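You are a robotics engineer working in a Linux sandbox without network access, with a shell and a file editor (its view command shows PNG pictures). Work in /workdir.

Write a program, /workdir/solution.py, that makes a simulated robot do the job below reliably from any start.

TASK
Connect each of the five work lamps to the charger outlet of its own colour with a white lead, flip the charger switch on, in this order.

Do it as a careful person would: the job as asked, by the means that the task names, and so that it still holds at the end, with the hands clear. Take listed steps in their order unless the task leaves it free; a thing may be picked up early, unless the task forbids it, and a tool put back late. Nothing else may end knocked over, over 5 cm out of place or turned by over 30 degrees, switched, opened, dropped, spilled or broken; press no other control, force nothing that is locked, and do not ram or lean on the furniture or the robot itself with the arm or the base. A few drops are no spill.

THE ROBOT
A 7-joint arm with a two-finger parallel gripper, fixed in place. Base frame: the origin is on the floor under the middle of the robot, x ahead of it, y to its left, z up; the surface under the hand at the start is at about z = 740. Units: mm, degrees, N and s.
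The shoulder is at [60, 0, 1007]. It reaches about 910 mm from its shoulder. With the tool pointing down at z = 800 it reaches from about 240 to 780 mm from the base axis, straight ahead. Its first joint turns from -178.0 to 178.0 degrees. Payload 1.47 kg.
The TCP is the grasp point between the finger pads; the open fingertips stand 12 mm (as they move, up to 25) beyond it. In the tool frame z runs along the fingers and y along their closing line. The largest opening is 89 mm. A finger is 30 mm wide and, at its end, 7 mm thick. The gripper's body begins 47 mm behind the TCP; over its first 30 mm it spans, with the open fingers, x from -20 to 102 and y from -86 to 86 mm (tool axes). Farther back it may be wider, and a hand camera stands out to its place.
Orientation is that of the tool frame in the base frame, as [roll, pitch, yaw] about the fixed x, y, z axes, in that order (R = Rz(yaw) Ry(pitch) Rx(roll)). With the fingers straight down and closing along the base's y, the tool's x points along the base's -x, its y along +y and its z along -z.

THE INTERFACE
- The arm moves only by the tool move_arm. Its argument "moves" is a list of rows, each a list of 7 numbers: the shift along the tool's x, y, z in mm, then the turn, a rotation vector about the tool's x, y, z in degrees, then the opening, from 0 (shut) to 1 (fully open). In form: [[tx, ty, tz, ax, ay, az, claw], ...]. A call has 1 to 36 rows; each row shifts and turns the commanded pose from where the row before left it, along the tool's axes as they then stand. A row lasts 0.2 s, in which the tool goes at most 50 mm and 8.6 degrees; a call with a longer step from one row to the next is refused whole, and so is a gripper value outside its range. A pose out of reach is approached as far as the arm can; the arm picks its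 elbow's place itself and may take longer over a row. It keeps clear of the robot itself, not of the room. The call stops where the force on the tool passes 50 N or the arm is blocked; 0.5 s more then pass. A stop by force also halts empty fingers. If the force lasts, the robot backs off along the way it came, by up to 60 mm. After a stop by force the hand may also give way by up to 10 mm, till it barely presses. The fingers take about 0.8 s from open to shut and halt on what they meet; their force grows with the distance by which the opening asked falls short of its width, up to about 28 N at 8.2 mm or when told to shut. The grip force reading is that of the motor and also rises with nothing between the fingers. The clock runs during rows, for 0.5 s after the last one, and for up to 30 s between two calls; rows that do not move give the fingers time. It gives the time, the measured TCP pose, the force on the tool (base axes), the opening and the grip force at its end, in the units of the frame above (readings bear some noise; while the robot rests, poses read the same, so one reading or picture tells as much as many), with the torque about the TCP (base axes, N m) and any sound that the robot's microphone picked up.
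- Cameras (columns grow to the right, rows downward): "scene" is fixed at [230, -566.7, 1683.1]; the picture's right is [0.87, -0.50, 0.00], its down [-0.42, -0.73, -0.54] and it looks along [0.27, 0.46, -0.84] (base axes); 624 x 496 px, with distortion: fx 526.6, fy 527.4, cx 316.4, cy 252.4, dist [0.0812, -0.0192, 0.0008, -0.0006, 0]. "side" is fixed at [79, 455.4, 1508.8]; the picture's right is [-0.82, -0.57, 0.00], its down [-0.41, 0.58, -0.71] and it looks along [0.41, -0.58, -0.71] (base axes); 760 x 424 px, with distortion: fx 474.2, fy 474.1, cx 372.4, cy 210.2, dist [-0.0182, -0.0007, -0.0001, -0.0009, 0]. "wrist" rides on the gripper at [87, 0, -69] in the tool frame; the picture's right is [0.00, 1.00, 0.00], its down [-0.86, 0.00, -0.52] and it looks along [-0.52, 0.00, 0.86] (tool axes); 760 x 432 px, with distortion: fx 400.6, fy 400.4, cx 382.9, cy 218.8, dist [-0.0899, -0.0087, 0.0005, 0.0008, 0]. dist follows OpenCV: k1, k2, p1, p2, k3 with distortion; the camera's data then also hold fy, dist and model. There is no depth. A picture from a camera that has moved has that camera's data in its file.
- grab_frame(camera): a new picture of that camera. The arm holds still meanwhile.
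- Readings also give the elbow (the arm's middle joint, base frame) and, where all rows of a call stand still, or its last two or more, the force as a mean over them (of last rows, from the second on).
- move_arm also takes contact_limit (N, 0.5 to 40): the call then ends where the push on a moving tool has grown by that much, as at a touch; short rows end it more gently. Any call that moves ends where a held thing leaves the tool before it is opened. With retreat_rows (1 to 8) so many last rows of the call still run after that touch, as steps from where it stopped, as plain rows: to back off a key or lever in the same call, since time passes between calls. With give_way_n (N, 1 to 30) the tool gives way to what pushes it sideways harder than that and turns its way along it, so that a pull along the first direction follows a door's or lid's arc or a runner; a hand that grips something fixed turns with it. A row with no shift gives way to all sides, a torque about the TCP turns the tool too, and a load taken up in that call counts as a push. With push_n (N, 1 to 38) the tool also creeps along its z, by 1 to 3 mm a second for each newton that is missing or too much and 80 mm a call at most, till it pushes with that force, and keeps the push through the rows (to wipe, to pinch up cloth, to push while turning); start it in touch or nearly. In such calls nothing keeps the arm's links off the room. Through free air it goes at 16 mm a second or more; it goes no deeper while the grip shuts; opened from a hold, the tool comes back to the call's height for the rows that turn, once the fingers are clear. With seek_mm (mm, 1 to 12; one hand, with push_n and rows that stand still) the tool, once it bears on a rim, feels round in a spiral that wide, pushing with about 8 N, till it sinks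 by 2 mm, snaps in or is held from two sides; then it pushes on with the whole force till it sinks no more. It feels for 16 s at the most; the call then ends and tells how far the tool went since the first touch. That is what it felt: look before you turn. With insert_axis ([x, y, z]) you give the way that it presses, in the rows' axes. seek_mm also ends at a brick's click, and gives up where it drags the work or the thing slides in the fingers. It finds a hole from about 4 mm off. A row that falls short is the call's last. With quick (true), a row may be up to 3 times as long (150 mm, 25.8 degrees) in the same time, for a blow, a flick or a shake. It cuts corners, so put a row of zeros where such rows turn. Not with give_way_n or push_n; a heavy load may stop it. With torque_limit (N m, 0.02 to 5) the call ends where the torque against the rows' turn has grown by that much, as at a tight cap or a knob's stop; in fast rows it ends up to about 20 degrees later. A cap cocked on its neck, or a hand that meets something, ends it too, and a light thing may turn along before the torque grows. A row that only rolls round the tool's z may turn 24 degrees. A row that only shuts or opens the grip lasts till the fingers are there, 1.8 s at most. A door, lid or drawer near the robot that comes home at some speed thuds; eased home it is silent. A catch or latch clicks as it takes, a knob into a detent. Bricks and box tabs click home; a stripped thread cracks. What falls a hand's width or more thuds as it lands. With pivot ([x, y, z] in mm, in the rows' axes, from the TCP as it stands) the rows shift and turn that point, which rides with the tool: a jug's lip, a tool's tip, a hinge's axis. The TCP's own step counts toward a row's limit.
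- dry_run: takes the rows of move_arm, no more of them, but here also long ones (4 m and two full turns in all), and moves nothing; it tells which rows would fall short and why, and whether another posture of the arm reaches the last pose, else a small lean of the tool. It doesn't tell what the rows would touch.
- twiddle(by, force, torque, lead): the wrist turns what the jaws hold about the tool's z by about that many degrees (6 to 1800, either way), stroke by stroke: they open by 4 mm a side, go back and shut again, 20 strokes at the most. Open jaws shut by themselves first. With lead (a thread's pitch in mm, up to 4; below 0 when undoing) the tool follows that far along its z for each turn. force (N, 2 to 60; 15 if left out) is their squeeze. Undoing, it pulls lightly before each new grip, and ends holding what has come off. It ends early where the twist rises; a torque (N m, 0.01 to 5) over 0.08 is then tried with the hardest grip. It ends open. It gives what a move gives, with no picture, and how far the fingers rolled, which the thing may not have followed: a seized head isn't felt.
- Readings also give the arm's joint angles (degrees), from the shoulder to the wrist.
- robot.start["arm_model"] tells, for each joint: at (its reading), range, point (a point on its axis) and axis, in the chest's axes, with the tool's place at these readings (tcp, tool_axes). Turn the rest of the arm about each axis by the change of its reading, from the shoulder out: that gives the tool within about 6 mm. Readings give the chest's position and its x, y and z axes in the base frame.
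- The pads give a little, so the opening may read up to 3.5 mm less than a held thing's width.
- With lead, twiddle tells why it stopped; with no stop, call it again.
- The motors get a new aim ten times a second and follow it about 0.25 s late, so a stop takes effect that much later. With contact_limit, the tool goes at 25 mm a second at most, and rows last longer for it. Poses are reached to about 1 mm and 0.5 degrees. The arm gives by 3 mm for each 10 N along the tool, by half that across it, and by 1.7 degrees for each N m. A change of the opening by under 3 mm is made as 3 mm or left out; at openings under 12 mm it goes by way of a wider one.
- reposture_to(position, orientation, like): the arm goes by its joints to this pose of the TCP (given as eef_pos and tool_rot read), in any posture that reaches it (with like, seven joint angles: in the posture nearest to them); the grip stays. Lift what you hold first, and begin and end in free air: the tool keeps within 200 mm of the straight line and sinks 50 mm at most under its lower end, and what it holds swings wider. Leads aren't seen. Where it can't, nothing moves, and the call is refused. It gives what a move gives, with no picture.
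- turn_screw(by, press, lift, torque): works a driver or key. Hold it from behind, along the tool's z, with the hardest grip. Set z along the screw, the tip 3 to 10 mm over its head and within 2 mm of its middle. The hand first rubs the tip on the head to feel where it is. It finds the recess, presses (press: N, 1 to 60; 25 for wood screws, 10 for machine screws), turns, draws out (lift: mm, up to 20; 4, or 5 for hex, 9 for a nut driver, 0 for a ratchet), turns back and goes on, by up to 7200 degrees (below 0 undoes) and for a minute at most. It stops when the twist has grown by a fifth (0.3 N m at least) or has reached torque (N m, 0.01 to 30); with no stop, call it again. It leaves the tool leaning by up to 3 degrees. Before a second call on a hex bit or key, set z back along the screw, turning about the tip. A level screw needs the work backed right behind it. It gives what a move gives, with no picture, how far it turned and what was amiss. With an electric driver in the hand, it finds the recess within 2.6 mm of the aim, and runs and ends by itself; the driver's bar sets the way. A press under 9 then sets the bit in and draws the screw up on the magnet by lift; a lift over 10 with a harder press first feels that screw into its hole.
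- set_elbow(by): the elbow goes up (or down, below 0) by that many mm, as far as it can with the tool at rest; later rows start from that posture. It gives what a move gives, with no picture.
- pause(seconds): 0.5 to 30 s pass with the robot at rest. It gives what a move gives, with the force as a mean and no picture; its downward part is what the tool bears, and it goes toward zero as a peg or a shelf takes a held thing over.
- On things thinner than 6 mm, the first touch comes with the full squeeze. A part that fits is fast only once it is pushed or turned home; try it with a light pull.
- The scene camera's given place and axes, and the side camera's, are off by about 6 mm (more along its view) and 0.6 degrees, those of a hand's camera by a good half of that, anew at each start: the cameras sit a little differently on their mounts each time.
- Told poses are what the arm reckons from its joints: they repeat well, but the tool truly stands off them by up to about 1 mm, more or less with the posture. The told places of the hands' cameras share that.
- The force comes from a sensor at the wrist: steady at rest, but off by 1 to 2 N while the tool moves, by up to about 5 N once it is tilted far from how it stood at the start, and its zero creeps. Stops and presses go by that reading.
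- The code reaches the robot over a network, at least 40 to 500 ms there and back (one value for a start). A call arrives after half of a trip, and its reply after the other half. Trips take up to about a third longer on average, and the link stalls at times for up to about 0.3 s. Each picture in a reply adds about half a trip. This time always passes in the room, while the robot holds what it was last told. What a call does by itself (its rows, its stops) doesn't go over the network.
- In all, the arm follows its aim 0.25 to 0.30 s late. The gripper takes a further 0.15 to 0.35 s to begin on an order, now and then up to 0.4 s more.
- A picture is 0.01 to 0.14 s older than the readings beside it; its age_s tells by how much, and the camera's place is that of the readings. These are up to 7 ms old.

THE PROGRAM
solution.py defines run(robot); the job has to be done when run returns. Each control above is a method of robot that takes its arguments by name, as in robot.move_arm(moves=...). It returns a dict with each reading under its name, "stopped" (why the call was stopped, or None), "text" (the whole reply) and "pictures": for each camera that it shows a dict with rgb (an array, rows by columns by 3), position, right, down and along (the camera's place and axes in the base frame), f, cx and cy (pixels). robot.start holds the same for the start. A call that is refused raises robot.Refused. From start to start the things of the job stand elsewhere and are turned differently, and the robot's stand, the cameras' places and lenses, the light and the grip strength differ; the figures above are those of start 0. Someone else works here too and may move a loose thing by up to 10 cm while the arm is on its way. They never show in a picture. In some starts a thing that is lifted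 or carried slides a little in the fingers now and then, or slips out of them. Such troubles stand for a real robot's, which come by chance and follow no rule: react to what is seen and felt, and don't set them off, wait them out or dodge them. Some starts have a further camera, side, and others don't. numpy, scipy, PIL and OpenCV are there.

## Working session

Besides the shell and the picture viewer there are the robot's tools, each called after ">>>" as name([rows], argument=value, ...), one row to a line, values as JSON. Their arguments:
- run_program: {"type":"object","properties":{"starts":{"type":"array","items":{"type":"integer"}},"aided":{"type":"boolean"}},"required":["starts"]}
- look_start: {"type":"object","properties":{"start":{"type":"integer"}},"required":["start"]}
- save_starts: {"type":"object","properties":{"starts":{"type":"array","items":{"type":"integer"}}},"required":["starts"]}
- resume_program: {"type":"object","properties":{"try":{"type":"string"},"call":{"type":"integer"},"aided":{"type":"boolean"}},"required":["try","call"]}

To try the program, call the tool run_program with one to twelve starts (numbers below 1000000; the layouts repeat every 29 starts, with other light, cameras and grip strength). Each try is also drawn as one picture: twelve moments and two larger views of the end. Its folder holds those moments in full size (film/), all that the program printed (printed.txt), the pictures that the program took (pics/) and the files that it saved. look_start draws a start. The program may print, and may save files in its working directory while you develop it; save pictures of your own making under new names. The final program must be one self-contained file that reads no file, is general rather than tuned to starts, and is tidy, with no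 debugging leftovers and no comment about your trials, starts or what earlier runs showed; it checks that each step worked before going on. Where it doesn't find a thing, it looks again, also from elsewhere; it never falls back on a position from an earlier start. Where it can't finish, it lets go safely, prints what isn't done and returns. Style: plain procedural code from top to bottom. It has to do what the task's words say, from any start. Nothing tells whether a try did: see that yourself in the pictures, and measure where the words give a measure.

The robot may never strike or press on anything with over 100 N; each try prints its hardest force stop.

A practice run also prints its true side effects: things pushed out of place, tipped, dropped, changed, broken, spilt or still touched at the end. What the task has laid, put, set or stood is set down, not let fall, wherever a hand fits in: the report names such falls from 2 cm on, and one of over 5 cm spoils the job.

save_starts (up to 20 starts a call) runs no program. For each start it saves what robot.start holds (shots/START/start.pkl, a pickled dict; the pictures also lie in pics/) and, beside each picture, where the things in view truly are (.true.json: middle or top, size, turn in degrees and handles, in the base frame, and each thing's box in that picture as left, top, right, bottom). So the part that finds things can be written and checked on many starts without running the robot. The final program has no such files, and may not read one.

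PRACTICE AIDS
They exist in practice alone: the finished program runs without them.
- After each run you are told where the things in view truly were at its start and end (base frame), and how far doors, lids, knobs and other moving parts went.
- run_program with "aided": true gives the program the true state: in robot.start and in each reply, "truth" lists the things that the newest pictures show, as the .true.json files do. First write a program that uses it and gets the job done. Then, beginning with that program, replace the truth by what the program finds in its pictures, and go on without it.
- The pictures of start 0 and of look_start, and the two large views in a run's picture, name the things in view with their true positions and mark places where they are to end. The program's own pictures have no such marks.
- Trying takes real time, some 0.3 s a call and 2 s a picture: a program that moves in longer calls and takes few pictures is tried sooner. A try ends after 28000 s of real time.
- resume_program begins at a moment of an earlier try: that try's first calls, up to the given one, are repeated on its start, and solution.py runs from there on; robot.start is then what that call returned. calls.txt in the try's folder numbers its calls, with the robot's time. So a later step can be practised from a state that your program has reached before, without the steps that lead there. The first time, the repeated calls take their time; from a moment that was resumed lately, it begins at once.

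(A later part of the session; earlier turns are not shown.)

```bash
cd /workdir; ls; ls dev; wc -l solution.py dev/p*.py; ls runs 2>/dev/null | tail -30
```

```text
dev
pics
runs
shots
solution.py
start0
view
base.py
build.sh
cam.py
cams.py
cams2.py
dbg.py
e1.py
e2.py
e3.py
e4.py
e5.py
e6.py
e7.py
ed.py
kin.py
lg.sh
lib.py
lib6.py
m1.py
m2.py
maps.py
o1.py
o10.py
o11.py
o12.py
o13.py
o14.py
o2.py
o20.py
o21.py
o3.py
o4.py
o5.py
o6.py
o7.py
o8.py
o9.py
old
old2
old3
old4
old5
old6
old7
p1_head.py
p2_camera.py
p3_rack.py
p4_leads.py
p5_motion.py
p6_job.py
pulls.py
reg.py
rp.py
sheet.py
stress.py
stress2.py
stress3.py
t.py
t1.py
t2.py
truecal.pkl
why.py
x1.py
x2.py
x3.py
x4.py
x5.py
x6.py
x7.py
  1483 solution.py
    65 dev/p1_head.py
   181 dev/p2_camera.py
   187 dev/p3_rack.py
   221 dev/p4_leads.py
   154 dev/p5_motion.py
   604 dev/p6_job.py
    26 dev/pulls.py
  2921 total
033_start1034
033_start1038
033_start1052
033_start35
033_start798855
034_start100268
034_start120765
034_start139240
034_start166675
034_start192331
034_start207889
034_start315719
034_start437056
034_start644456
034_start723989
034_start779399
034_start853164
035_start315719
036_start201334
036_start207877
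036_start298482
036_start379956
036_start382830
036_start389924
036_start605617
036_start877750
036_start887737
036_start888788
036_start913968
036_start933191
```

```bash
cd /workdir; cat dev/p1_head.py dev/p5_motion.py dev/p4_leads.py
```

```text
"""Connect each work lamp to the charger outlet of its colour, then switch the charger on.

The program finds the charger and the lamps, stands stray lamps in the rack, and then moves one plug after another:
it maps the table, traces the cables to learn which plugs belong together, takes a plug and pushes it into its socket.
Everything is found with the wrist camera. Lengths are in mm, angles in degrees, forces in N.
"""
import functools
import itertools
from types import SimpleNamespace

import cv2
import numpy as np
from scipy import ndimage
from scipy.optimize import least_squares, linear_sum_assignment
from scipy.spatial import ConvexHull
from scipy.spatial.transform import Rotation

TABLE = 740.0
SHOULDER = np.array([60.0, 0.0])
SAFE_HEIGHT = TABLE + 215.0
CARRY_HEIGHT = TABLE + 73.0
MOST_ROUNDS = 40
MOST_LAMP_MOVES = 10

# The hand, in the tool frame.
FULL_OPENING = 89.0
FINGERTIP = 25.0
CAMERA_AT = np.array([86.7, 0.0, -69.8])
CAMERA_AXES = np.array([[0.0, 1.0, 0.0], [-0.856, 0.0, -0.517], [-0.517, 0.0, 0.856]])
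CAMERA_TILT = 31.1

# Cuts through the hand, each with its z: a finger's thickness; the body's x range and half width.
FINGER_CUTS = ((24, 7), (6, 12), (-12, 17), (-24, 24), (-31, 35), (-36, 43), (-42, 48))
BODY_CUTS = ((-47, (-20, 104), 58), (-77, (-40, 104), 58))

# A lead. Places on a plug count from its middle towards its tip.
CABLE_LENGTH = 427.0
CABLE_STEP = 5.0
CABLE_OPENING = 15.0
PLUG_OPENING = 22.0
PLUG_HEIGHT = 6.0
PLUG_TIP = 23.0
PLUG_SEATED = 13.0
GRIP_BACK = 6.0
OVER_CABLES = 3.5
HELD_TIP = np.array([-GRIP_BACK - PLUG_TIP, 0.0, FINGERTIP + 1.5 - PLUG_HEIGHT])

# The rack. Places count from the middle of the charger's front: into it, and to the left.
SOCKET_HEIGHT = 36.0
CHARGER_HEIGHT = 68.0
OUTLETS = (-88.0, -44.0, 0.0, 44.0, 88.0)
SLOTS = (-265.0, -185.0, 185.0, 265.0, 345.0)
SWITCH = (64.0, -62.0)
PILOT_LIGHT = (65.0, -110.0)

# A lamp, from the middle of its front: base, upright and handle as (x, y, z) ranges.
LAMP_PARTS = (((0, 90), (-32, 32), (0, 53)), ((62, 86), (-32, 32), (53, 131)), ((70, 78), (-26, 26), (131, 153)))

# Colours in white light: the mat's red, green and blue, and the hues and saturations of the labels and lamps.
MAT_COLOUR = np.array([0.59, 1.0, 0.92])
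HUES = {"red": 5.0, "orange": 27.0, "yellow": 49.0, "blue": 215.0, "purple": 272.0}
SATURATIONS = {"red": 0.68, "orange": 0.72, "yellow": 0.8, "blue": 0.58, "purple": 0.43}
OVEREXPOSED = 246


# ---------------------------------------------------------------- moving the arm
# A pose is [x, y, z, yaw, tilt, lean]. With no tilt or lean the fingers point down and the camera stands out
# towards the bearing yaw. Tilt swings the fingers towards the camera's side, lean along their closing line.
# Yaw isn't wrapped, so that it also tells which way round the wrist is wound.

def tool_axes(pose):
    yaw, tilt, lean = pose[3:]
    return Rotation.from_euler("ZXY", [yaw, lean, -tilt], degrees=True).as_matrix() @ np.diag([1.0, -1.0, -1.0])


def pose_with(point, in_tool, yaw, tilt=0.0, lean=0.0):
    """The pose that brings a point of the tool frame to a base-frame point."""
    pose = np.array([0, 0, 0, yaw, tilt, lean], float)
    pose[:3] = point - tool_axes(pose) @ in_tool
    return pose


def raised(pose, by):
    return pose + (0, 0, by, 0, 0, 0)


def present_pose(bot):
    """The measured pose, with the yaw wound as the wrist's last joint is."""
    position = np.array(bot.reply["eef_pos"], float)
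    axes = Rotation.from_euler("xyz", bot.reply["tool_rot"], degrees=True).as_matrix()
    yaw, lean, tilt = Rotation.from_matrix(axes @ np.diag([1.0, -1.0, -1.0])).as_euler("ZXY", degrees=True)
    wound = bearing(position[:2] - SHOULDER) - bot.reply["joint angles"][6]
    return np.r_[position, wound + wrap(yaw - wound), -tilt, lean]


def path_through(poses, step=45.0, turn=8.0):
    path = [poses[0]]
    for start, end in zip(poses, poses[1:]):
        change = end - start
        count = int(max(np.linalg.norm(change[:3]) / step, np.linalg.norm(change[3:]) / turn)) + 1
        path.extend(np.linspace(start, end, count + 1)[1:])
    return path


def rows_along(path, opening):
    """The rows of move_arm that lead from pose to pose."""
    rows = []
    for start, end in zip(path, path[1:]):
        back = tool_axes(start).T
        turn = Rotation.from_matrix(back @ tool_axes(end)).as_rotvec(degrees=True)
        rows.append([float(value) for value in (*(back @ (end[:3] - start[:3])), *turn, opening / FULL_OPENING)])
    return rows


def keep_reply(bot, reply, aim):
    """Note a reply, any snap heard in it and the commanded pose; True if the call ran to its end.

    Rows count from the commanded pose. It differs from the measured one only under load.
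    """
    bot.reply = reply
    bot.snapped = bot.snapped or "snap" in reply["text"]
    here = present_pose(bot)
    whole = not reply["stopped"] and "out of reach" not in reply["text"]
    astray = (np.abs(here - aim) > (2, 2, 2, 1, 1, 1)).any() and np.linalg.norm(reply["force"]) < 2
    bot.aim = aim if whole and not astray else here
    return whole


def move(bot, *poses, opening=None, step=45.0, **options):
    """Go through the poses in straight lines; True if the last one was reached."""
    if opening is not None:
        bot.opening = opening
    path = path_through([bot.aim, *poses, poses[-1]], step)
    for first in range(0, len(path) - 1, 36):
        part = path[first:first + 37]
        if not keep_reply(bot, bot.robot.move_arm(moves=rows_along(part, bot.opening), **options), part[-1]):
            return False
    return True


def set_opening(bot, opening):
    """Open or shut the fingers where they are; gives the opening that they reached."""
    move(bot, bot.aim, opening=opening)
    return bot.reply["width"]


def can_reach(bot, *poses):
    """Whether the arm can follow straight lines through the poses from where it is."""
    rows = rows_along(path_through([bot.aim, *poses], 150.0, 30.0), bot.opening)
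    return "would fall short" not in bot.robot.dry_run(moves=rows[:36])["text"]


def hand_is_clear(bot, poses, opening):
    """Whether the hand stays off the charger, the lamps and the seated plugs along straight lines through the poses."""
    cuts = [(depth, (-16, 16), opening / 2 + thickness) for depth, thickness in FINGER_CUTS] + list(BODY_CUTS)
    hand = np.vstack([corners((np.linspace(*span, 12), np.linspace(-half, half, 12), (depth,)))
                      for depth, span, half in cuts])
    points = np.vstack([pose[:3] + hand @ tool_axes(pose).T for pose in path_through(list(poses), 15.0, 15.0)])
    points = points[points[:, 2] < TABLE + 160]
    knob = ((SWITCH[0] - 8, SWITCH[0] + 8), (SWITCH[1] - 22, SWITCH[1] + 8), (0, 88))
    things = [(bot.charger, (((0, 105), (-122, 122), (0, CHARGER_HEIGHT)), knob))]
    things += [(lamp, LAMP_PARTS) for lamp in bot.lamps.values()]
    things += [(socket_place(bot, socket), (((-36, 0), (-6, 6), (0, SOCKET_HEIGHT + 6)),)) for socket in bot.plugged]
    for thing, parts in things:
        local = np.c_[np.transpose(offsets(thing, points)), points[:, 2] - TABLE]
        for part in np.array(parts, float):
            if ((local > part[:, 0] - 3) & (local < part[:, 1] + 3)).all(axis=1).any():
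                return False
    return True


def rise(bot):
    """Go up till the hand is over everything on the table: straight, and inwards where the arm is too short."""
    for inwards in (0, 25, 25):
        if bot.aim[2] < SAFE_HEIGHT - 25:
            move(bot, np.r_[bot.aim[:2] - inwards * unit(bearing(bot.aim[:2] - SHOULDER)), SAFE_HEIGHT, bot.aim[3:]])


def overwind(pose):
    """By how much a pose would turn the wrist's last joint past its end, were the elbow upright."""
    return max(abs(bearing(pose[:2] - SHOULDER) - pose[3]) - 175, 0.0)


def wrist_can(pose):
    """Whether swinging the elbow makes up for a pose's overwind; the farther out, the less it can."""
    return overwind(pose) <= min((830 - np.linalg.norm(pose[:2] - SHOULDER)) / 8, 42)


def take_posture(bot, pose):
    """Go by the joints to a pose high over the table, as far as the wrist turns with the elbow upright."""
    rise(bot)
    azimuth = bearing(pose[:2] - SHOULDER)
    pose = np.r_[pose[:3], np.clip(pose[3], azimuth - 170, azimuth + 170), pose[4:]]
    like = [azimuth, 10.0, 0.0, 110.0, 0.0, 70.0, azimuth - pose[3]]
    orientation = Rotation.from_matrix(tool_axes(pose)).as_euler("xyz", degrees=True)
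    try:
        reply = bot.robot.reposture_to(position=pose[:3].tolist(), orientation=orientation.tolist(), like=like)
    except bot.robot.Refused:
        move(bot, pose)
        return
    keep_reply(bot, reply, pose)
    bot.aim = bot.aim + (0, 0, 0, 360 * round((present_pose(bot)[3] - bot.aim[3]) / 360), 0, 0)


def look_down(bot, places, height=380.0):
    """Views straight down from over each of the places, beginning at the nearer end of the list."""
    poses = [pose_with(np.r_[place[:2], TABLE + height], CAMERA_AT, 0.0, CAMERA_TILT) for place in places]
    if np.linalg.norm(poses[-1][:2] - bot.aim[:2]) < np.linalg.norm(poses[0][:2] - bot.aim[:2]):
        poses.reverse()
    take_posture(bot, poses[0])
    if bot.opening < FULL_OPENING:
        set_opening(bot, FULL_OPENING)
    views = [look(bot)]
    for pose in poses[1:]:
        move(bot, pose)
        views.append(look(bot))
    return views


# ---------------------------------------------------------------- finding the leads

def table_map(views, first, second, favourite=None):
    """How white the table is over a rectangle, in 1 mm cells, each from the views that look down on it best."""
    coarse = grid(first, second, 4.0)
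    points = np.dstack([coarse, np.full(coarse.shape[:2], TABLE + PLUG_HEIGHT)])
    white, total = 0.0, 1e-9

    def finer(values):
        return cv2.resize(values.astype(np.float32), None, fx=4, fy=4)

    for view in views:
        columns, rows = map(finer, project(view, points))
        sight = points - view.position
        weight = finer((sight[..., 2] ** 2 / (sight ** 2).sum(axis=-1)) ** 12 * (1e5 if view is favourite else 1))
        weight *= cv2.remap(np.uint8(view.open), columns, rows, cv2.INTER_NEAREST)
        white += weight * cv2.remap(np.float32(view.white), columns, rows, cv2.INTER_LINEAR)
        total += weight
    return SimpleNamespace(origin=coarse[0, 0] - 1.5, white=white / total, seen=total > 1e-8)


def map_values(plan, image, points):
    cells = np.moveaxis(points[..., :2] - plan.origin, -1, 0)
    return ndimage.map_coordinates(image, cells, order=1, output=float)


def plug_scores(plan, centres, heading):
    """How much the map looks like a plug with this heading at each of the centres: 1 at best."""
    ahead, left = grid((-36, 30), (-10, 10), 2.0).reshape(-1, 2).T
    half_width = np.interp(ahead, (-24, -14, -12, 13, 15, 21, 24), (2.2, 4.6, 6.8, 6.8, 2.3, 2.2, -2.0))
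    outline = np.clip(0.5 + (half_width - np.abs(left)) / 3, 0, 1)
    patch = np.outer(ahead, unit(heading)) + np.outer(left, unit(heading + 90))
    excess = map_values(plan, plan.white, centres[:, None] + patch) - outline
    missing = np.minimum(excess, 0) ** 2 @ np.where(ahead > 14, 0.3, 1.0)
    return 1 - (missing + 0.25 * (np.maximum(excess, 0) ** 2).sum(axis=1)) / 30


def off_the_rack(bot, points):
    """Which points are neither on the rack nor on a plug in a socket."""
    ahead, left = offsets(bot.charger, points)
    free = (ahead < np.where(np.abs(left) < 150, -5, 6)) | (ahead > 110)
    free |= (left < SLOTS[0] - 45) | (left > SLOTS[-1] + 45)
    for socket in bot.plugged:
        ahead, left = offsets(socket_place(bot, socket), points)
        free &= (ahead < -26) | (np.abs(left) > 18)
    return free


def find_plugs(bot, plan):
    """What looks like loose plugs on the table, the clearest first."""
    thick = cv2.distanceTransform(np.uint8(plan.white > 0.45), cv2.DIST_L2, 5)
    centres = plan.origin + 2 * np.argwhere(((thick > 4.8) & (thick < 12.0))[::2, ::2])
    centres = centres[off_the_rack(bot, centres)]
    if not len(centres):
        return []
    headings = np.arange(0.0, 360.0, 7.5)
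    scores = np.array([plug_scores(plan, centres, heading) for heading in headings])
    plugs = []
    while scores.max() > 0.35 and len(plugs) < 12:
        turn, index = np.unravel_index(scores.argmax(), scores.shape)
        near = centres[index] + grid((-1.5, 1.5), (-1.5, 1.5), 0.5).reshape(-1, 2)
        finer = headings[turn] + np.arange(-6.0, 6.1, 1.5)
        fine = np.array([plug_scores(plan, near, heading) for heading in finer])
        turn, index = np.unravel_index(fine.argmax(), fine.shape)
        plugs.append(placed(near[index], wrap(finer[turn]), score=fine.max(), cable=None, anchor=None, folded=False))
        ahead, left = offsets(plugs[-1], centres)
        scores[:, (np.abs(ahead) < 24) & (np.abs(left) < 9)] = 0
    return plugs


def follow_cable(plan, start, plugs):
    """Follow the cable behind a plug along many smooth ways at once.

    Gives, for each of the plugs, the cost and the points of the best way that ends in it after a lead's length.
    The likeliest first stretch of the cable is noted in the plug it starts from.
    """
    step, turns = CABLE_STEP, np.radians([-28, -18, -10, -4, 0, 4, 10, 18, 28])
    cable = np.where(plan.seen, np.minimum(1.4 * cv2.GaussianBlur(plan.white, (0, 0), 1.0), 1), 0.7)
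    ways = beside(start, -PLUG_TIP)[None, None, :2]
    angles, costs = np.radians([start.heading + 180]), np.zeros(1)
    best = [(np.inf, None)] * len(plugs)
    for count in range(1, int((CABLE_LENGTH + 40) / step)):
        parents = np.repeat(np.arange(len(ways)), len(turns))
        bends = np.tile(turns, len(ways))
        angles = angles[parents] + bends
        points = ways[parents, -1] + step * np.stack([np.cos(angles), np.sin(angles)], axis=1)
        costs = costs[parents] + 1 - map_values(plan, cable, points) + 2.5 * bends ** 2
        order = np.argsort(costs)
        states = np.round(np.c_[points / 2, np.degrees(angles) % 360 / 10][order]) @ (1e6, 1e2, 1)
        keep = order[np.sort(np.unique(states, return_index=True)[1])[:600]]
        ways = np.concatenate([ways[parents[keep]], points[keep, None]], axis=1)
        angles, costs = angles[keep], costs[keep]
        if count * step <= 200:
            start.cable = ways[0]
        if count * step < CABLE_LENGTH - 50:
            continue
        for index, plug in enumerate(plugs):
            miss = np.linalg.norm(ways[:, -1] - beside(plug, -PLUG_TIP)[:2], axis=1)
            askew = wrap(np.degrees(angles) - plug.heading)
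            totals = costs + (miss / 4) ** 2 + (askew / 20) ** 2 + ((count * step - CABLE_LENGTH) / 12) ** 2
            if totals.min() < best[index][0]:
                best[index] = (totals.min(), ways[totals.argmin()])
    return best


def best_pairs(costs, spare, most):
    """The cheapest way to join ends in at most so many pairs, where an end left single costs its spare value."""
    def search(ends, left):
        if len(ends) < 2 or not left:
            return sum(spare[end] for end in ends), []
        first, rest = ends[0], ends[1:]
        total, pairs = search(rest, left)
        options = [(total + spare[first], pairs)]
        for other in rest:
            if costs[first, other] < spare[first] + spare[other]:
                total, pairs = search(tuple(end for end in rest if end != other), left - 1)
                options.append((total + costs[first, other], pairs + [(first, other)]))
        return min(options)

    search = functools.cache(search)
    return search(tuple(range(len(spare))), most)[1]


def same_place(plug, other):
    return np.linalg.norm(plug.at - other.at) < 12 and abs(wrap(plug.heading - other.heading)) < 25


def find_leads(bot, views):
    """The leads that still have a loose plug.

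    Each has its loose plugs, the socket that holds its other end (or None), and the angle by which its cable turns.
    """
    centres = np.array([view.position[:2] for view in views])
    area = list(zip(centres.min(axis=0) - (200, 330), centres.max(axis=0) + (190, 330)))
    plan = table_map(views, *area)
    held = [socket for socket in bot.plugged if other_end(socket) not in bot.plugged]
    loose = 2 * len(HUES) - len(bot.plugged)
    plugs = find_plugs(bot, plan)[:loose + 2]
    traces = [follow_cable(plan, plug, plugs) for plug in plugs]
    for socket in held:
        place = socket_place(bot, socket)
        view = min(views, key=lambda view: np.linalg.norm(view.position[:2] - place.at))
        sight = beside(place, -PLUG_SEATED, 0, SOCKET_HEIGHT) - view.position
        shown = view.position + sight * (TABLE + PLUG_HEIGHT - view.position[2]) / sight[2]
        traces.append(follow_cable(table_map(views, *area, favourite=view), placed(shown, place.heading), plugs))

    count = len(plugs)
    traced = np.full((len(traces), len(traces)), np.inf)
    traced[:, :count] = [[min(cost, 70.0) for cost, _ in trace] for trace in traces]
    traced = np.minimum(traced, traced.T)
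    costs = traced.copy()
    for first, second in itertools.combinations(range(count), 2):
        costs[first, second] += min(np.linalg.norm(plugs[first].at - plugs[second].at), 100) / 25
    for lead in bot.leads:
        ends = [index for index, plug in enumerate(plugs) if any(same_place(plug, known) for known in lead.plugs)]
        ends += [count + index for index, socket in enumerate(held) if socket == lead.socket]
        if len(ends) == 2:
            costs[ends[0], ends[1]] -= 3
    spare = [100 * (plug.score - 0.5) for plug in plugs] + [63.0] * len(held)
    pairs = best_pairs(costs, spare, (loose + len(held)) // 2)

    doubtful = [pair for pair in pairs if traced[pair] > 30]
    by_elimination = len(doubtful) == 1 and 2 * len(pairs) == loose + len(held)
    leads = []
    for first, second in pairs:
        if (first, second) in doubtful and not by_elimination:
            continue
        ends = [plugs[end] for end in (first, second) if end < count]
        cable = traces[second][first][1][::-1]
        if second < count and traces[first][second][0] < traces[second][first][0]:
            cable = traces[first][second][1]
        if (first, second) not in doubtful:
            for plug, way in zip(ends, (cable, cable[::-1])):
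                plug.cable = way
                plug.folded = len(ends) == 2 and np.linalg.norm(ends[0].at - ends[1].at) < 36
        socket = held[second - count] if second >= count else None
        ends[0].anchor = socket and socket_place(bot, socket).at
        turning = np.degrees(np.unwrap(np.arctan2(*np.diff(cable, axis=0).T[::-1])))
        leads.append(SimpleNamespace(plugs=ends, socket=socket, turning=turning[-1] - turning[0]))
    bot.leads, bot.plan, bot.plugs = leads, plan, plugs
    return leads


def find_again(bot, plan, plug):
    """The plug as a closer map shows it, or None if it isn't there."""
    return next((found for found in find_plugs(bot, plan) if same_place(found, plug)), None)


def heading_is_sure(plan, plug):
    """Whether a plug fits the map much better than it would the other way round."""
    near = plug.at + grid((-6, 6), (-6, 6)).reshape(-1, 2)
    return plug.score > plug_scores(plan, near, plug.heading + 180).max() + 0.15


def room_beside(plan, plug, stretch, width=21):
    """Whether no cable or other plug lies within a width of a stretch of a plug."""
    ahead, left = grid(stretch, (-width, width)).reshape(-1, 2).T
    zone = np.abs(left) > np.interp(ahead, (-23, -16, 15, 18), (6.5, 10.5, 10.5, 7.0))
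    return (map_values(plan, plan.white, beside(plug, ahead[zone], left[zone])) > 0.45).sum() < 4


def plug_is_free(plan, plug):
    """Whether the fingers can come down and shut on a plug, and nothing lies across its tip."""
    return room_beside(plan, plug, (-26, 11)) and room_beside(plan, plug, (12, 18), 12)


def free_cable(plan, place):
    """The cable's middle near a place if it runs alone there, with room for the fingers on both sides; else None."""
    trials = [placed(beside(place, 0, left), place.heading + turn)
              for left in range(-7, 8) for turn in range(-12, 13, 4)]
    hold = max(trials, key=lambda trial: map_values(plan, plan.white, patch(trial, (-16, 16), (-1, 1), step=2)).mean())
    middle, across, *sides = (map_values(plan, plan.white, patch(hold, (-17, 17), span))
                              for span in ((0, 0), (-8, 8), (6, 17), (-17, -6)))
    width = (across > 0.45).sum() / len(middle)
    return hold if middle.mean() > 0.6 and width < 5.5 and (np.array(sides) > 0.45).sum() < 3 else None


def other_end(socket):
    return socket[0], "outlet" if socket[1] == "lamp" else "lamp"
```

```bash
cd /workdir; sed -n 1,310p dev/p6_job.py
```

```text
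# ---------------------------------------------------------------- handling plugs

def survey(bot, wider=False):
    """Views of the table before the rack, in two rows."""
    lefts = np.array((-400.0, -110.0, 180.0, 470.0) if wider else (-230.0, 40.0, 310.0))
    places = np.vstack([beside(bot.charger, -110.0, lefts), beside(bot.charger, -280.0, lefts[::-1])])
    if offsets(bot.charger, bot.aim)[1] > 40:
        places = np.roll(places[::-1], len(lefts), axis=0)
    return look_down(bot, places, 430.0 if wider else 380.0)


def map_round(views, point):
    return table_map(views, *np.transpose([point - 80, point + 80]))


def look_over(bot, point):
    """The map round a point from straight over it, where hanging cables too show at their true places."""
    return map_round(look_down(bot, [point], 310.0), point)


def plug_grip(plug, yaw, ahead=-GRIP_BACK):
    """The pose that takes a lying plug, with the fingertips just over the table."""
    return np.r_[beside(plug, ahead, 0, FINGERTIP + 1.5), yaw, 0.0, 0.0]


def within_reach(grip):
    return 230 < np.linalg.norm(grip[:2] - SHOULDER) < 712 and wrist_can(grip)


def cable_grips(bot, hold):
    """The poses in which the hand can take a cable that lies at a place."""
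    grips = [np.r_[beside(hold, 0, 0, FINGERTIP + 0.6), wrap(hold.heading + side), 0.0, 0.0] for side in (0, 180)]
    grips = [grip for grip in grips if within_reach(grip) and hand_is_clear(bot, [grip], PLUG_OPENING)]
    return sorted(grips, key=lambda grip: abs(grip[3]))


def hover(bot, grip):
    """Go over a grip, near enough for a close look."""
    take_posture(bot, raised(grip, SAFE_HEIGHT - grip[2]))
    return move(bot, raised(grip, 65), opening=30.0)


def take(bot, grip, opening):
    """Come down to a grip from over it and shut the fingers; gives their opening, or 0 if they landed on something."""
    for height in (45, 16):
        move(bot, raised(grip, height), opening=opening)
        move(bot, grip, contact_limit=4)
        if present_pose(bot)[2] < grip[2] + 1.5:
            return set_opening(bot, 0.0)
    return 0.0


def holds_plug(bot):
    return bot.opening == 0 and bot.reply["width"] > 8


def let_go(bot, opening=PLUG_OPENING, **options):
    """Open the fingers a little and draw them off, up to the safe height; True if nothing held them back."""
    set_opening(bot, opening)
    axes = tool_axes(bot.aim)
    back, clear = (bot.aim + np.r_[axes @ (3, 0, depth), 0, 0, 0] for depth in (-6, -40))
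    return move(bot, back, clear, raised(clear, SAFE_HEIGHT - clear[2]), **options)


def set_down(bot, height, opening):
    """Lower what the hand holds where it is and let go; if a cable clings to the fingers, slacken it and open wider."""
    if bot.opening == 0 and bot.reply["width"] > 0.8:
        move(bot, np.r_[bot.aim[:2], height, bot.aim[3:]], contact_limit=4)
    for wider in (0.0, 18.0, 36.0):
        if let_go(bot, opening + wider, contact_limit=6):
            return
        slacker = bot.aim[:2] + 25 * unit(bearing(bot.reply["force"]))
        move(bot, np.r_[slacker, CARRY_HEIGHT, bot.aim[3:]], contact_limit=6)


def clutter(bot, plug, length):
    """The table's map without a plug and the first length of its cable; what wasn't seen counts as taken."""
    others = np.float32(bot.plan.white + ~bot.plan.seen)
    own = np.vstack([beside(plug, PLUG_TIP)[:2], plug.cable[:int(length / CABLE_STEP)]]) - bot.plan.origin
    return cv2.polylines(others, [np.int32(own[:, ::-1])], False, 0, 16)


def remoteness(bot, plug, points, trail=0.0):
    """How badly points lie: out of reach, near the rack or the table's edge, or too far from a lead's fast end."""
    ahead, left = offsets(bot.charger, points)
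    costs = np.maximum(np.abs(np.linalg.norm(points - SHOULDER, axis=1) - 490) - 190, 0) / 5
    costs += np.maximum(ahead + 115, 0) / 25 + np.maximum(-ahead - 310, 0) / 5
    costs += np.maximum(np.abs(left - 40) - 370, 0) / 10
    if plug.anchor is not None:
        costs += np.maximum(np.linalg.norm(points - plug.anchor, axis=1) + trail + 50 - CABLE_LENGTH, 0) / 10
    return costs


def free_places(bot, plug, hold, trail):
    """Where to draw a hold on a lead so that its plug, trailing by so much, comes to lie free; the best first.

    A folded lead, whose plugs lie side by side, would slide along as a whole: it is drawn away from its other half.
    """
    others = clutter(bot, plug, trail + 40)
    pulls = grid((-250, 250), (-250, 250), 20.0).reshape(-1, 2)
    ends, lengths = hold.at + pulls, np.linalg.norm(pulls, axis=1)
    span = np.linalg.norm(plug.at - ends, axis=1) + 1e-6
    rests = ends + (plug.at - ends) * np.minimum(trail / span, 1)[:, None]
    crossed = map_values(bot.plan, others, np.linspace(hold.at, ends, 150)).mean(axis=0)
    costs = (0.25 * crossed + 1 / 150) * lengths + 30 * map_values(bot.plan, ndimage.uniform_filter(others, 70), rests)
    costs += np.maximum(trail + 90 - span, 0) / 10 + (1 + pulls @ unit(hold.heading) / lengths) ** 2
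    costs += remoteness(bot, plug, ends, trail) + remoteness(bot, plug, rests)
    if plug.folded:
        other_half = offsets(hold, plug.cable[-1 - round((trail - PLUG_TIP) / CABLE_STEP)])[1]
        costs += np.clip(100 + np.sign(other_half) * offsets(hold, ends)[1], 0, 130) / 25
    return ends[np.argsort(costs)[:60]]


def find_hold(bot, plug, plan, seen_from):
    """The nearest free stretch of a plug's cable where no grip has failed yet, and its distance along the lead."""
    for index in range(4, min(len(plug.cable) - 3, 58), 2):
        place = placed(plug.cable[index], bearing(plug.cable[index - 3] - plug.cable[index + 3]))
        has_failed = any(np.linalg.norm(place.at - failed) < 22 for failed in bot.failed_holds[-6:])
        if has_failed or not cable_grips(bot, place):
            continue
        if plan is None or np.linalg.norm(place.at - seen_from) > 50:
            seen_from = plug.cable[min(index + 6, len(plug.cable) - 1)]
            plan = look_over(bot, seen_from)
        hold = free_cable(plan, place)
        if hold and cable_grips(bot, hold):
            return hold, PLUG_TIP + CABLE_STEP * index
    return None, None


def draw_out(bot, plug, plan=None):
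    """Draw a plug that the fingers can't get at to a free spot, by its cable.

    The hand stays low, so that the plug slides out from under other cables, but not near the rack, where those hang.
    """
    hold, trail = find_hold(bot, plug, plan, plug.at)
    if hold is None:
        return
    bot.failed_holds.append(hold.at)
    for end, grip in itertools.product(free_places(bot, plug, hold, trail), cable_grips(bot, hold)):
        azimuth, turn = bearing(end - SHOULDER), np.clip(wrap(bearing(plug.at - end) - hold.heading), -60, 60)
        yaw = np.clip(grip[3] + turn, azimuth - 170, azimuth + 170)
        lift = 14 if offsets(bot.charger, [hold.at, end])[0].max() < -135 else 44
        way = [raised(grip, lift), np.r_[end, grip[2] + lift, yaw, 0.0, 0.0]]
        if hand_is_clear(bot, way, CABLE_OPENING):
            if hover(bot, grip) and take(bot, grip, CABLE_OPENING) > 0.8:
                if move(bot, *way, contact_limit=4, step=15.0):
                    bot.failed_holds.pop()
                else:
                    back = way[0] - bot.aim
                    move(bot, bot.aim + back * 35 / max(np.linalg.norm(back[:3]), 35))
            set_down(bot, grip[2] + 3, PLUG_OPENING)
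            return


def carry_way(bot, start, end):
    """Poses from one place to another at carrying height, backing off from the rack where the turning hand needs it."""
    start, end = (np.r_[pose[:2], CARRY_HEIGHT, pose[3:]] for pose in (start, end))
    for room in (0.0, 70.0, 100.0, 130.0):
        way = [start]
        for pose in (start, end):
            excess = max(offsets(bot.charger, pose)[0] + room, 0.0)
            way.append(pose - np.r_[excess * unit(bot.charger.heading), 0, 0, 0, 0])
        if hand_is_clear(bot, way + [end], 12.0):
            break
    return way + [end]


def lay_down(bot, plug, yaw):
    """Carry the held plug to a free spot and let go; it gets there from behind, so as to stay pointing at the rack.

    A lead coils up when it is pushed back against its cable or folded too narrowly, so such spots are avoided.
    """
    if holds_plug(bot):
        spots = patch(bot.charger, (-240, -100), (-300, 380), step=20.0)[:, :2]
        behind = spots - 60 * unit(bot.charger.heading)
        ahead, left = offsets(placed(bot.aim, bot.charger.heading), behind)
        costs = 30 * map_values(bot.plan, ndimage.uniform_filter(clutter(bot, plug, 120), 70), spots)
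        costs += remoteness(bot, plug, behind, 100) + np.hypot(ahead, left) / 150
        costs += np.maximum(-ahead - np.abs(left) / 2, 0) / 40
        if plug.anchor is not None:
            apart = offsets(placed(plug.anchor, bot.charger.heading), bot.aim)[1]
            costs += np.clip(100 - np.sign(apart) * (apart + left), 0, 150) / 50
        best = np.argmin(costs)
        first, last = (np.r_[places[best], CARRY_HEIGHT, yaw, 0.0, 0.0] for places in (behind, spots))
        move(bot, *carry_way(bot, bot.aim, first), last, contact_limit=7, step=25.0)
    set_down(bot, TABLE + FINGERTIP + 1.5, 2 * PLUG_OPENING)


def lay_better(bot, plug, tries, plan=None):
    """Move a plug that can't go to its socket from where it lies: by a free part of itself, else by its cable.

    At every other try, a plug with no free part is taken by its upper half, over the cables that lie flat beside it.
    The camera stands out on the side of its tip, which lets the wrist turn it towards the rack from any heading.
    """
    plan = plan or look_over(bot, plug.at)
    found = find_again(bot, plan, plug)
    grips = []
    if found:
        azimuth = bearing(found.at - SHOULDER)
        yaw = azimuth + wrap(found.heading - azimuth)
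        grips = [plug_grip(found, yaw, ahead) for ahead in (0, 10, -10, 20, -20)
                 if room_beside(plan, found, (ahead - 18, ahead + 18))]
        grips += [raised(plug_grip(found, yaw, 0), OVER_CABLES)] * (tries % 2)
    grip = next((grip for grip in grips if within_reach(grip) and hand_is_clear(bot, [grip], PLUG_OPENING)), None)
    if grip is None:
        draw_out(bot, plug, plan)
    elif hover(bot, grip) and 9.5 < take(bot, grip, PLUG_OPENING) < 18:
        lay_down(bot, plug, bot.charger.heading)
    else:
        let_go(bot)
        draw_out(bot, plug)


# ---------------------------------------------------------------- the rack and its lamps

def locate_charger(bot):
    """Sweep the table for the charger; the first pictures also serve to calibrate the camera."""
    for reach in (700.0, 540.0, 820.0):
        views = look_down(bot, [(reach, left) for left in (-300.0, -70.0, 160.0)])
        if not bot.camera_error.any():
            calibrate_camera(bot, views, bot.reply["width"])
            views = [read_picture(bot, view.picture) for view in views]
        bot.charger = find_charger(views)
        if bot.charger:
            return True
    return False


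def locate_lamps(bot):
    """Find all lamps that stand on the table: from over the rack, then from before and behind it."""
    bot.lamps = {}
    for ahead in (45.0, -130.0, 150.0):
        views = look_down(bot, beside(bot.charger, ahead, (-235.0, 30.0, 280.0)))
        for colour in HUES:
            lamp = bot.lamps.get(colour) or find_lamp(views, bot.charger, colour)
            if lamp:
                bot.lamps[colour] = lamp
        if len(bot.lamps) == len(HUES):
            return


def lamp_grip(lamp):
    """The pose that holds a lamp by the top of its upright, with the fingers slanting to reach far."""
    return pose_with(beside(lamp, 75, 0, 117), (0, 0, 20), lamp.heading, 35.0)


def lower_into_slot(bot, slot):
    """Lower the held lamp till it stands on the table in the slot, stepping off the guides and the rail."""
    ahead, left = -4.0, slot
    for _ in range(7):
        pose = lamp_grip(placed(beside(bot.charger, ahead, left), bot.charger.heading))
        move(bot, np.r_[pose[:2], bot.aim[2], pose[3:]])
        if bot.reply["width"] < 55:
            return False
        free = np.array(bot.reply["ft_torque"])
        move(bot, raised(pose, -4), contact_limit=10)
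        above = present_pose(bot)[2] - pose[2]
        if above < 5:
            return True
        if above > 25:
            ahead -= 9
        else:
            left -= 2.0 * np.sign((bot.reply["ft_torque"] - free)[:2] @ unit(bot.charger.heading))
        move(bot, raised(bot.aim, 5))
    return False


def return_lamp(bot, colour, slot):
    """Stand a lamp in a slot, where the rail backs it while its plug is pushed in."""
    lamp = find_lamp(look_down(bot, beside(bot.lamps[colour], 35, (-70.0, 70.0)), 340.0), bot.charger, colour)
    if lamp is None:
        return
    grip = lamp_grip(lamp)
    ahead, height = (112, 70) if offsets(bot.charger, lamp.at)[0] > 20 else (-130, 46)
    way = [grip] + [lamp_grip(placed(beside(bot.charger, depth, slot), bot.charger.heading)) for depth in (ahead, -4)]
    way = [raised(pose, height) for pose in way]
    move(bot, raised(grip, 90), opening=77.0)
    if move(bot, raised(grip, 45)) and move(bot, grip, contact_limit=8) and set_opening(bot, 0.0) > 55:
        if move(bot, *way, step=20.0) and not lower_into_slot(bot, slot) and bot.reply["width"] > 55:
            move(bot, *way[::-1], step=20.0)
        if bot.aim[2] > grip[2] + 8 and bot.reply["width"] > 55:
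            move(bot, raised(bot.aim, grip[2] - 4 - bot.aim[2]), contact_limit=10)
    set_opening(bot, 76.0)
    rise(bot)


def clear_slot(bot, slot):
    """Move away the plugs that lie where a lamp is to stand, or too close before that place."""
    for tries in range(4):
        find_leads(bot, survey(bot))
        places = [offsets(bot.charger, plug.at) for plug in bot.plugs]
        near = [plug for plug, (ahead, left) in zip(bot.plugs, places)
                if ahead > -24 and abs(left - slot) < 55 and plug.score > 0.6]
        if not near:
            return
        lay_better(bot, near[0], tries)


def arrange_lamps(bot):
    """Find the lamps; those outside the rack that still need their plug go into free slots near their outlets."""
    while True:
        locate_lamps(bot)
        slots = {colour: slot_of(bot.charger, lamp) for colour, lamp in bot.lamps.items()}
        astray = [colour for colour, slot in slots.items() if slot is None and (colour, "lamp") not in bot.pushed]
        free = [slot for slot in SLOTS if slot not in slots.values()]
        if not astray or bot.lamp_moves >= MOST_LAMP_MOVES:
            return
        spans = [[(slot - bot.charger.outlets[colour]) ** 2 for slot in free] for colour in astray]
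        for row, column in zip(*linear_sum_assignment(spans)):
            clear_slot(bot, free[column])
```

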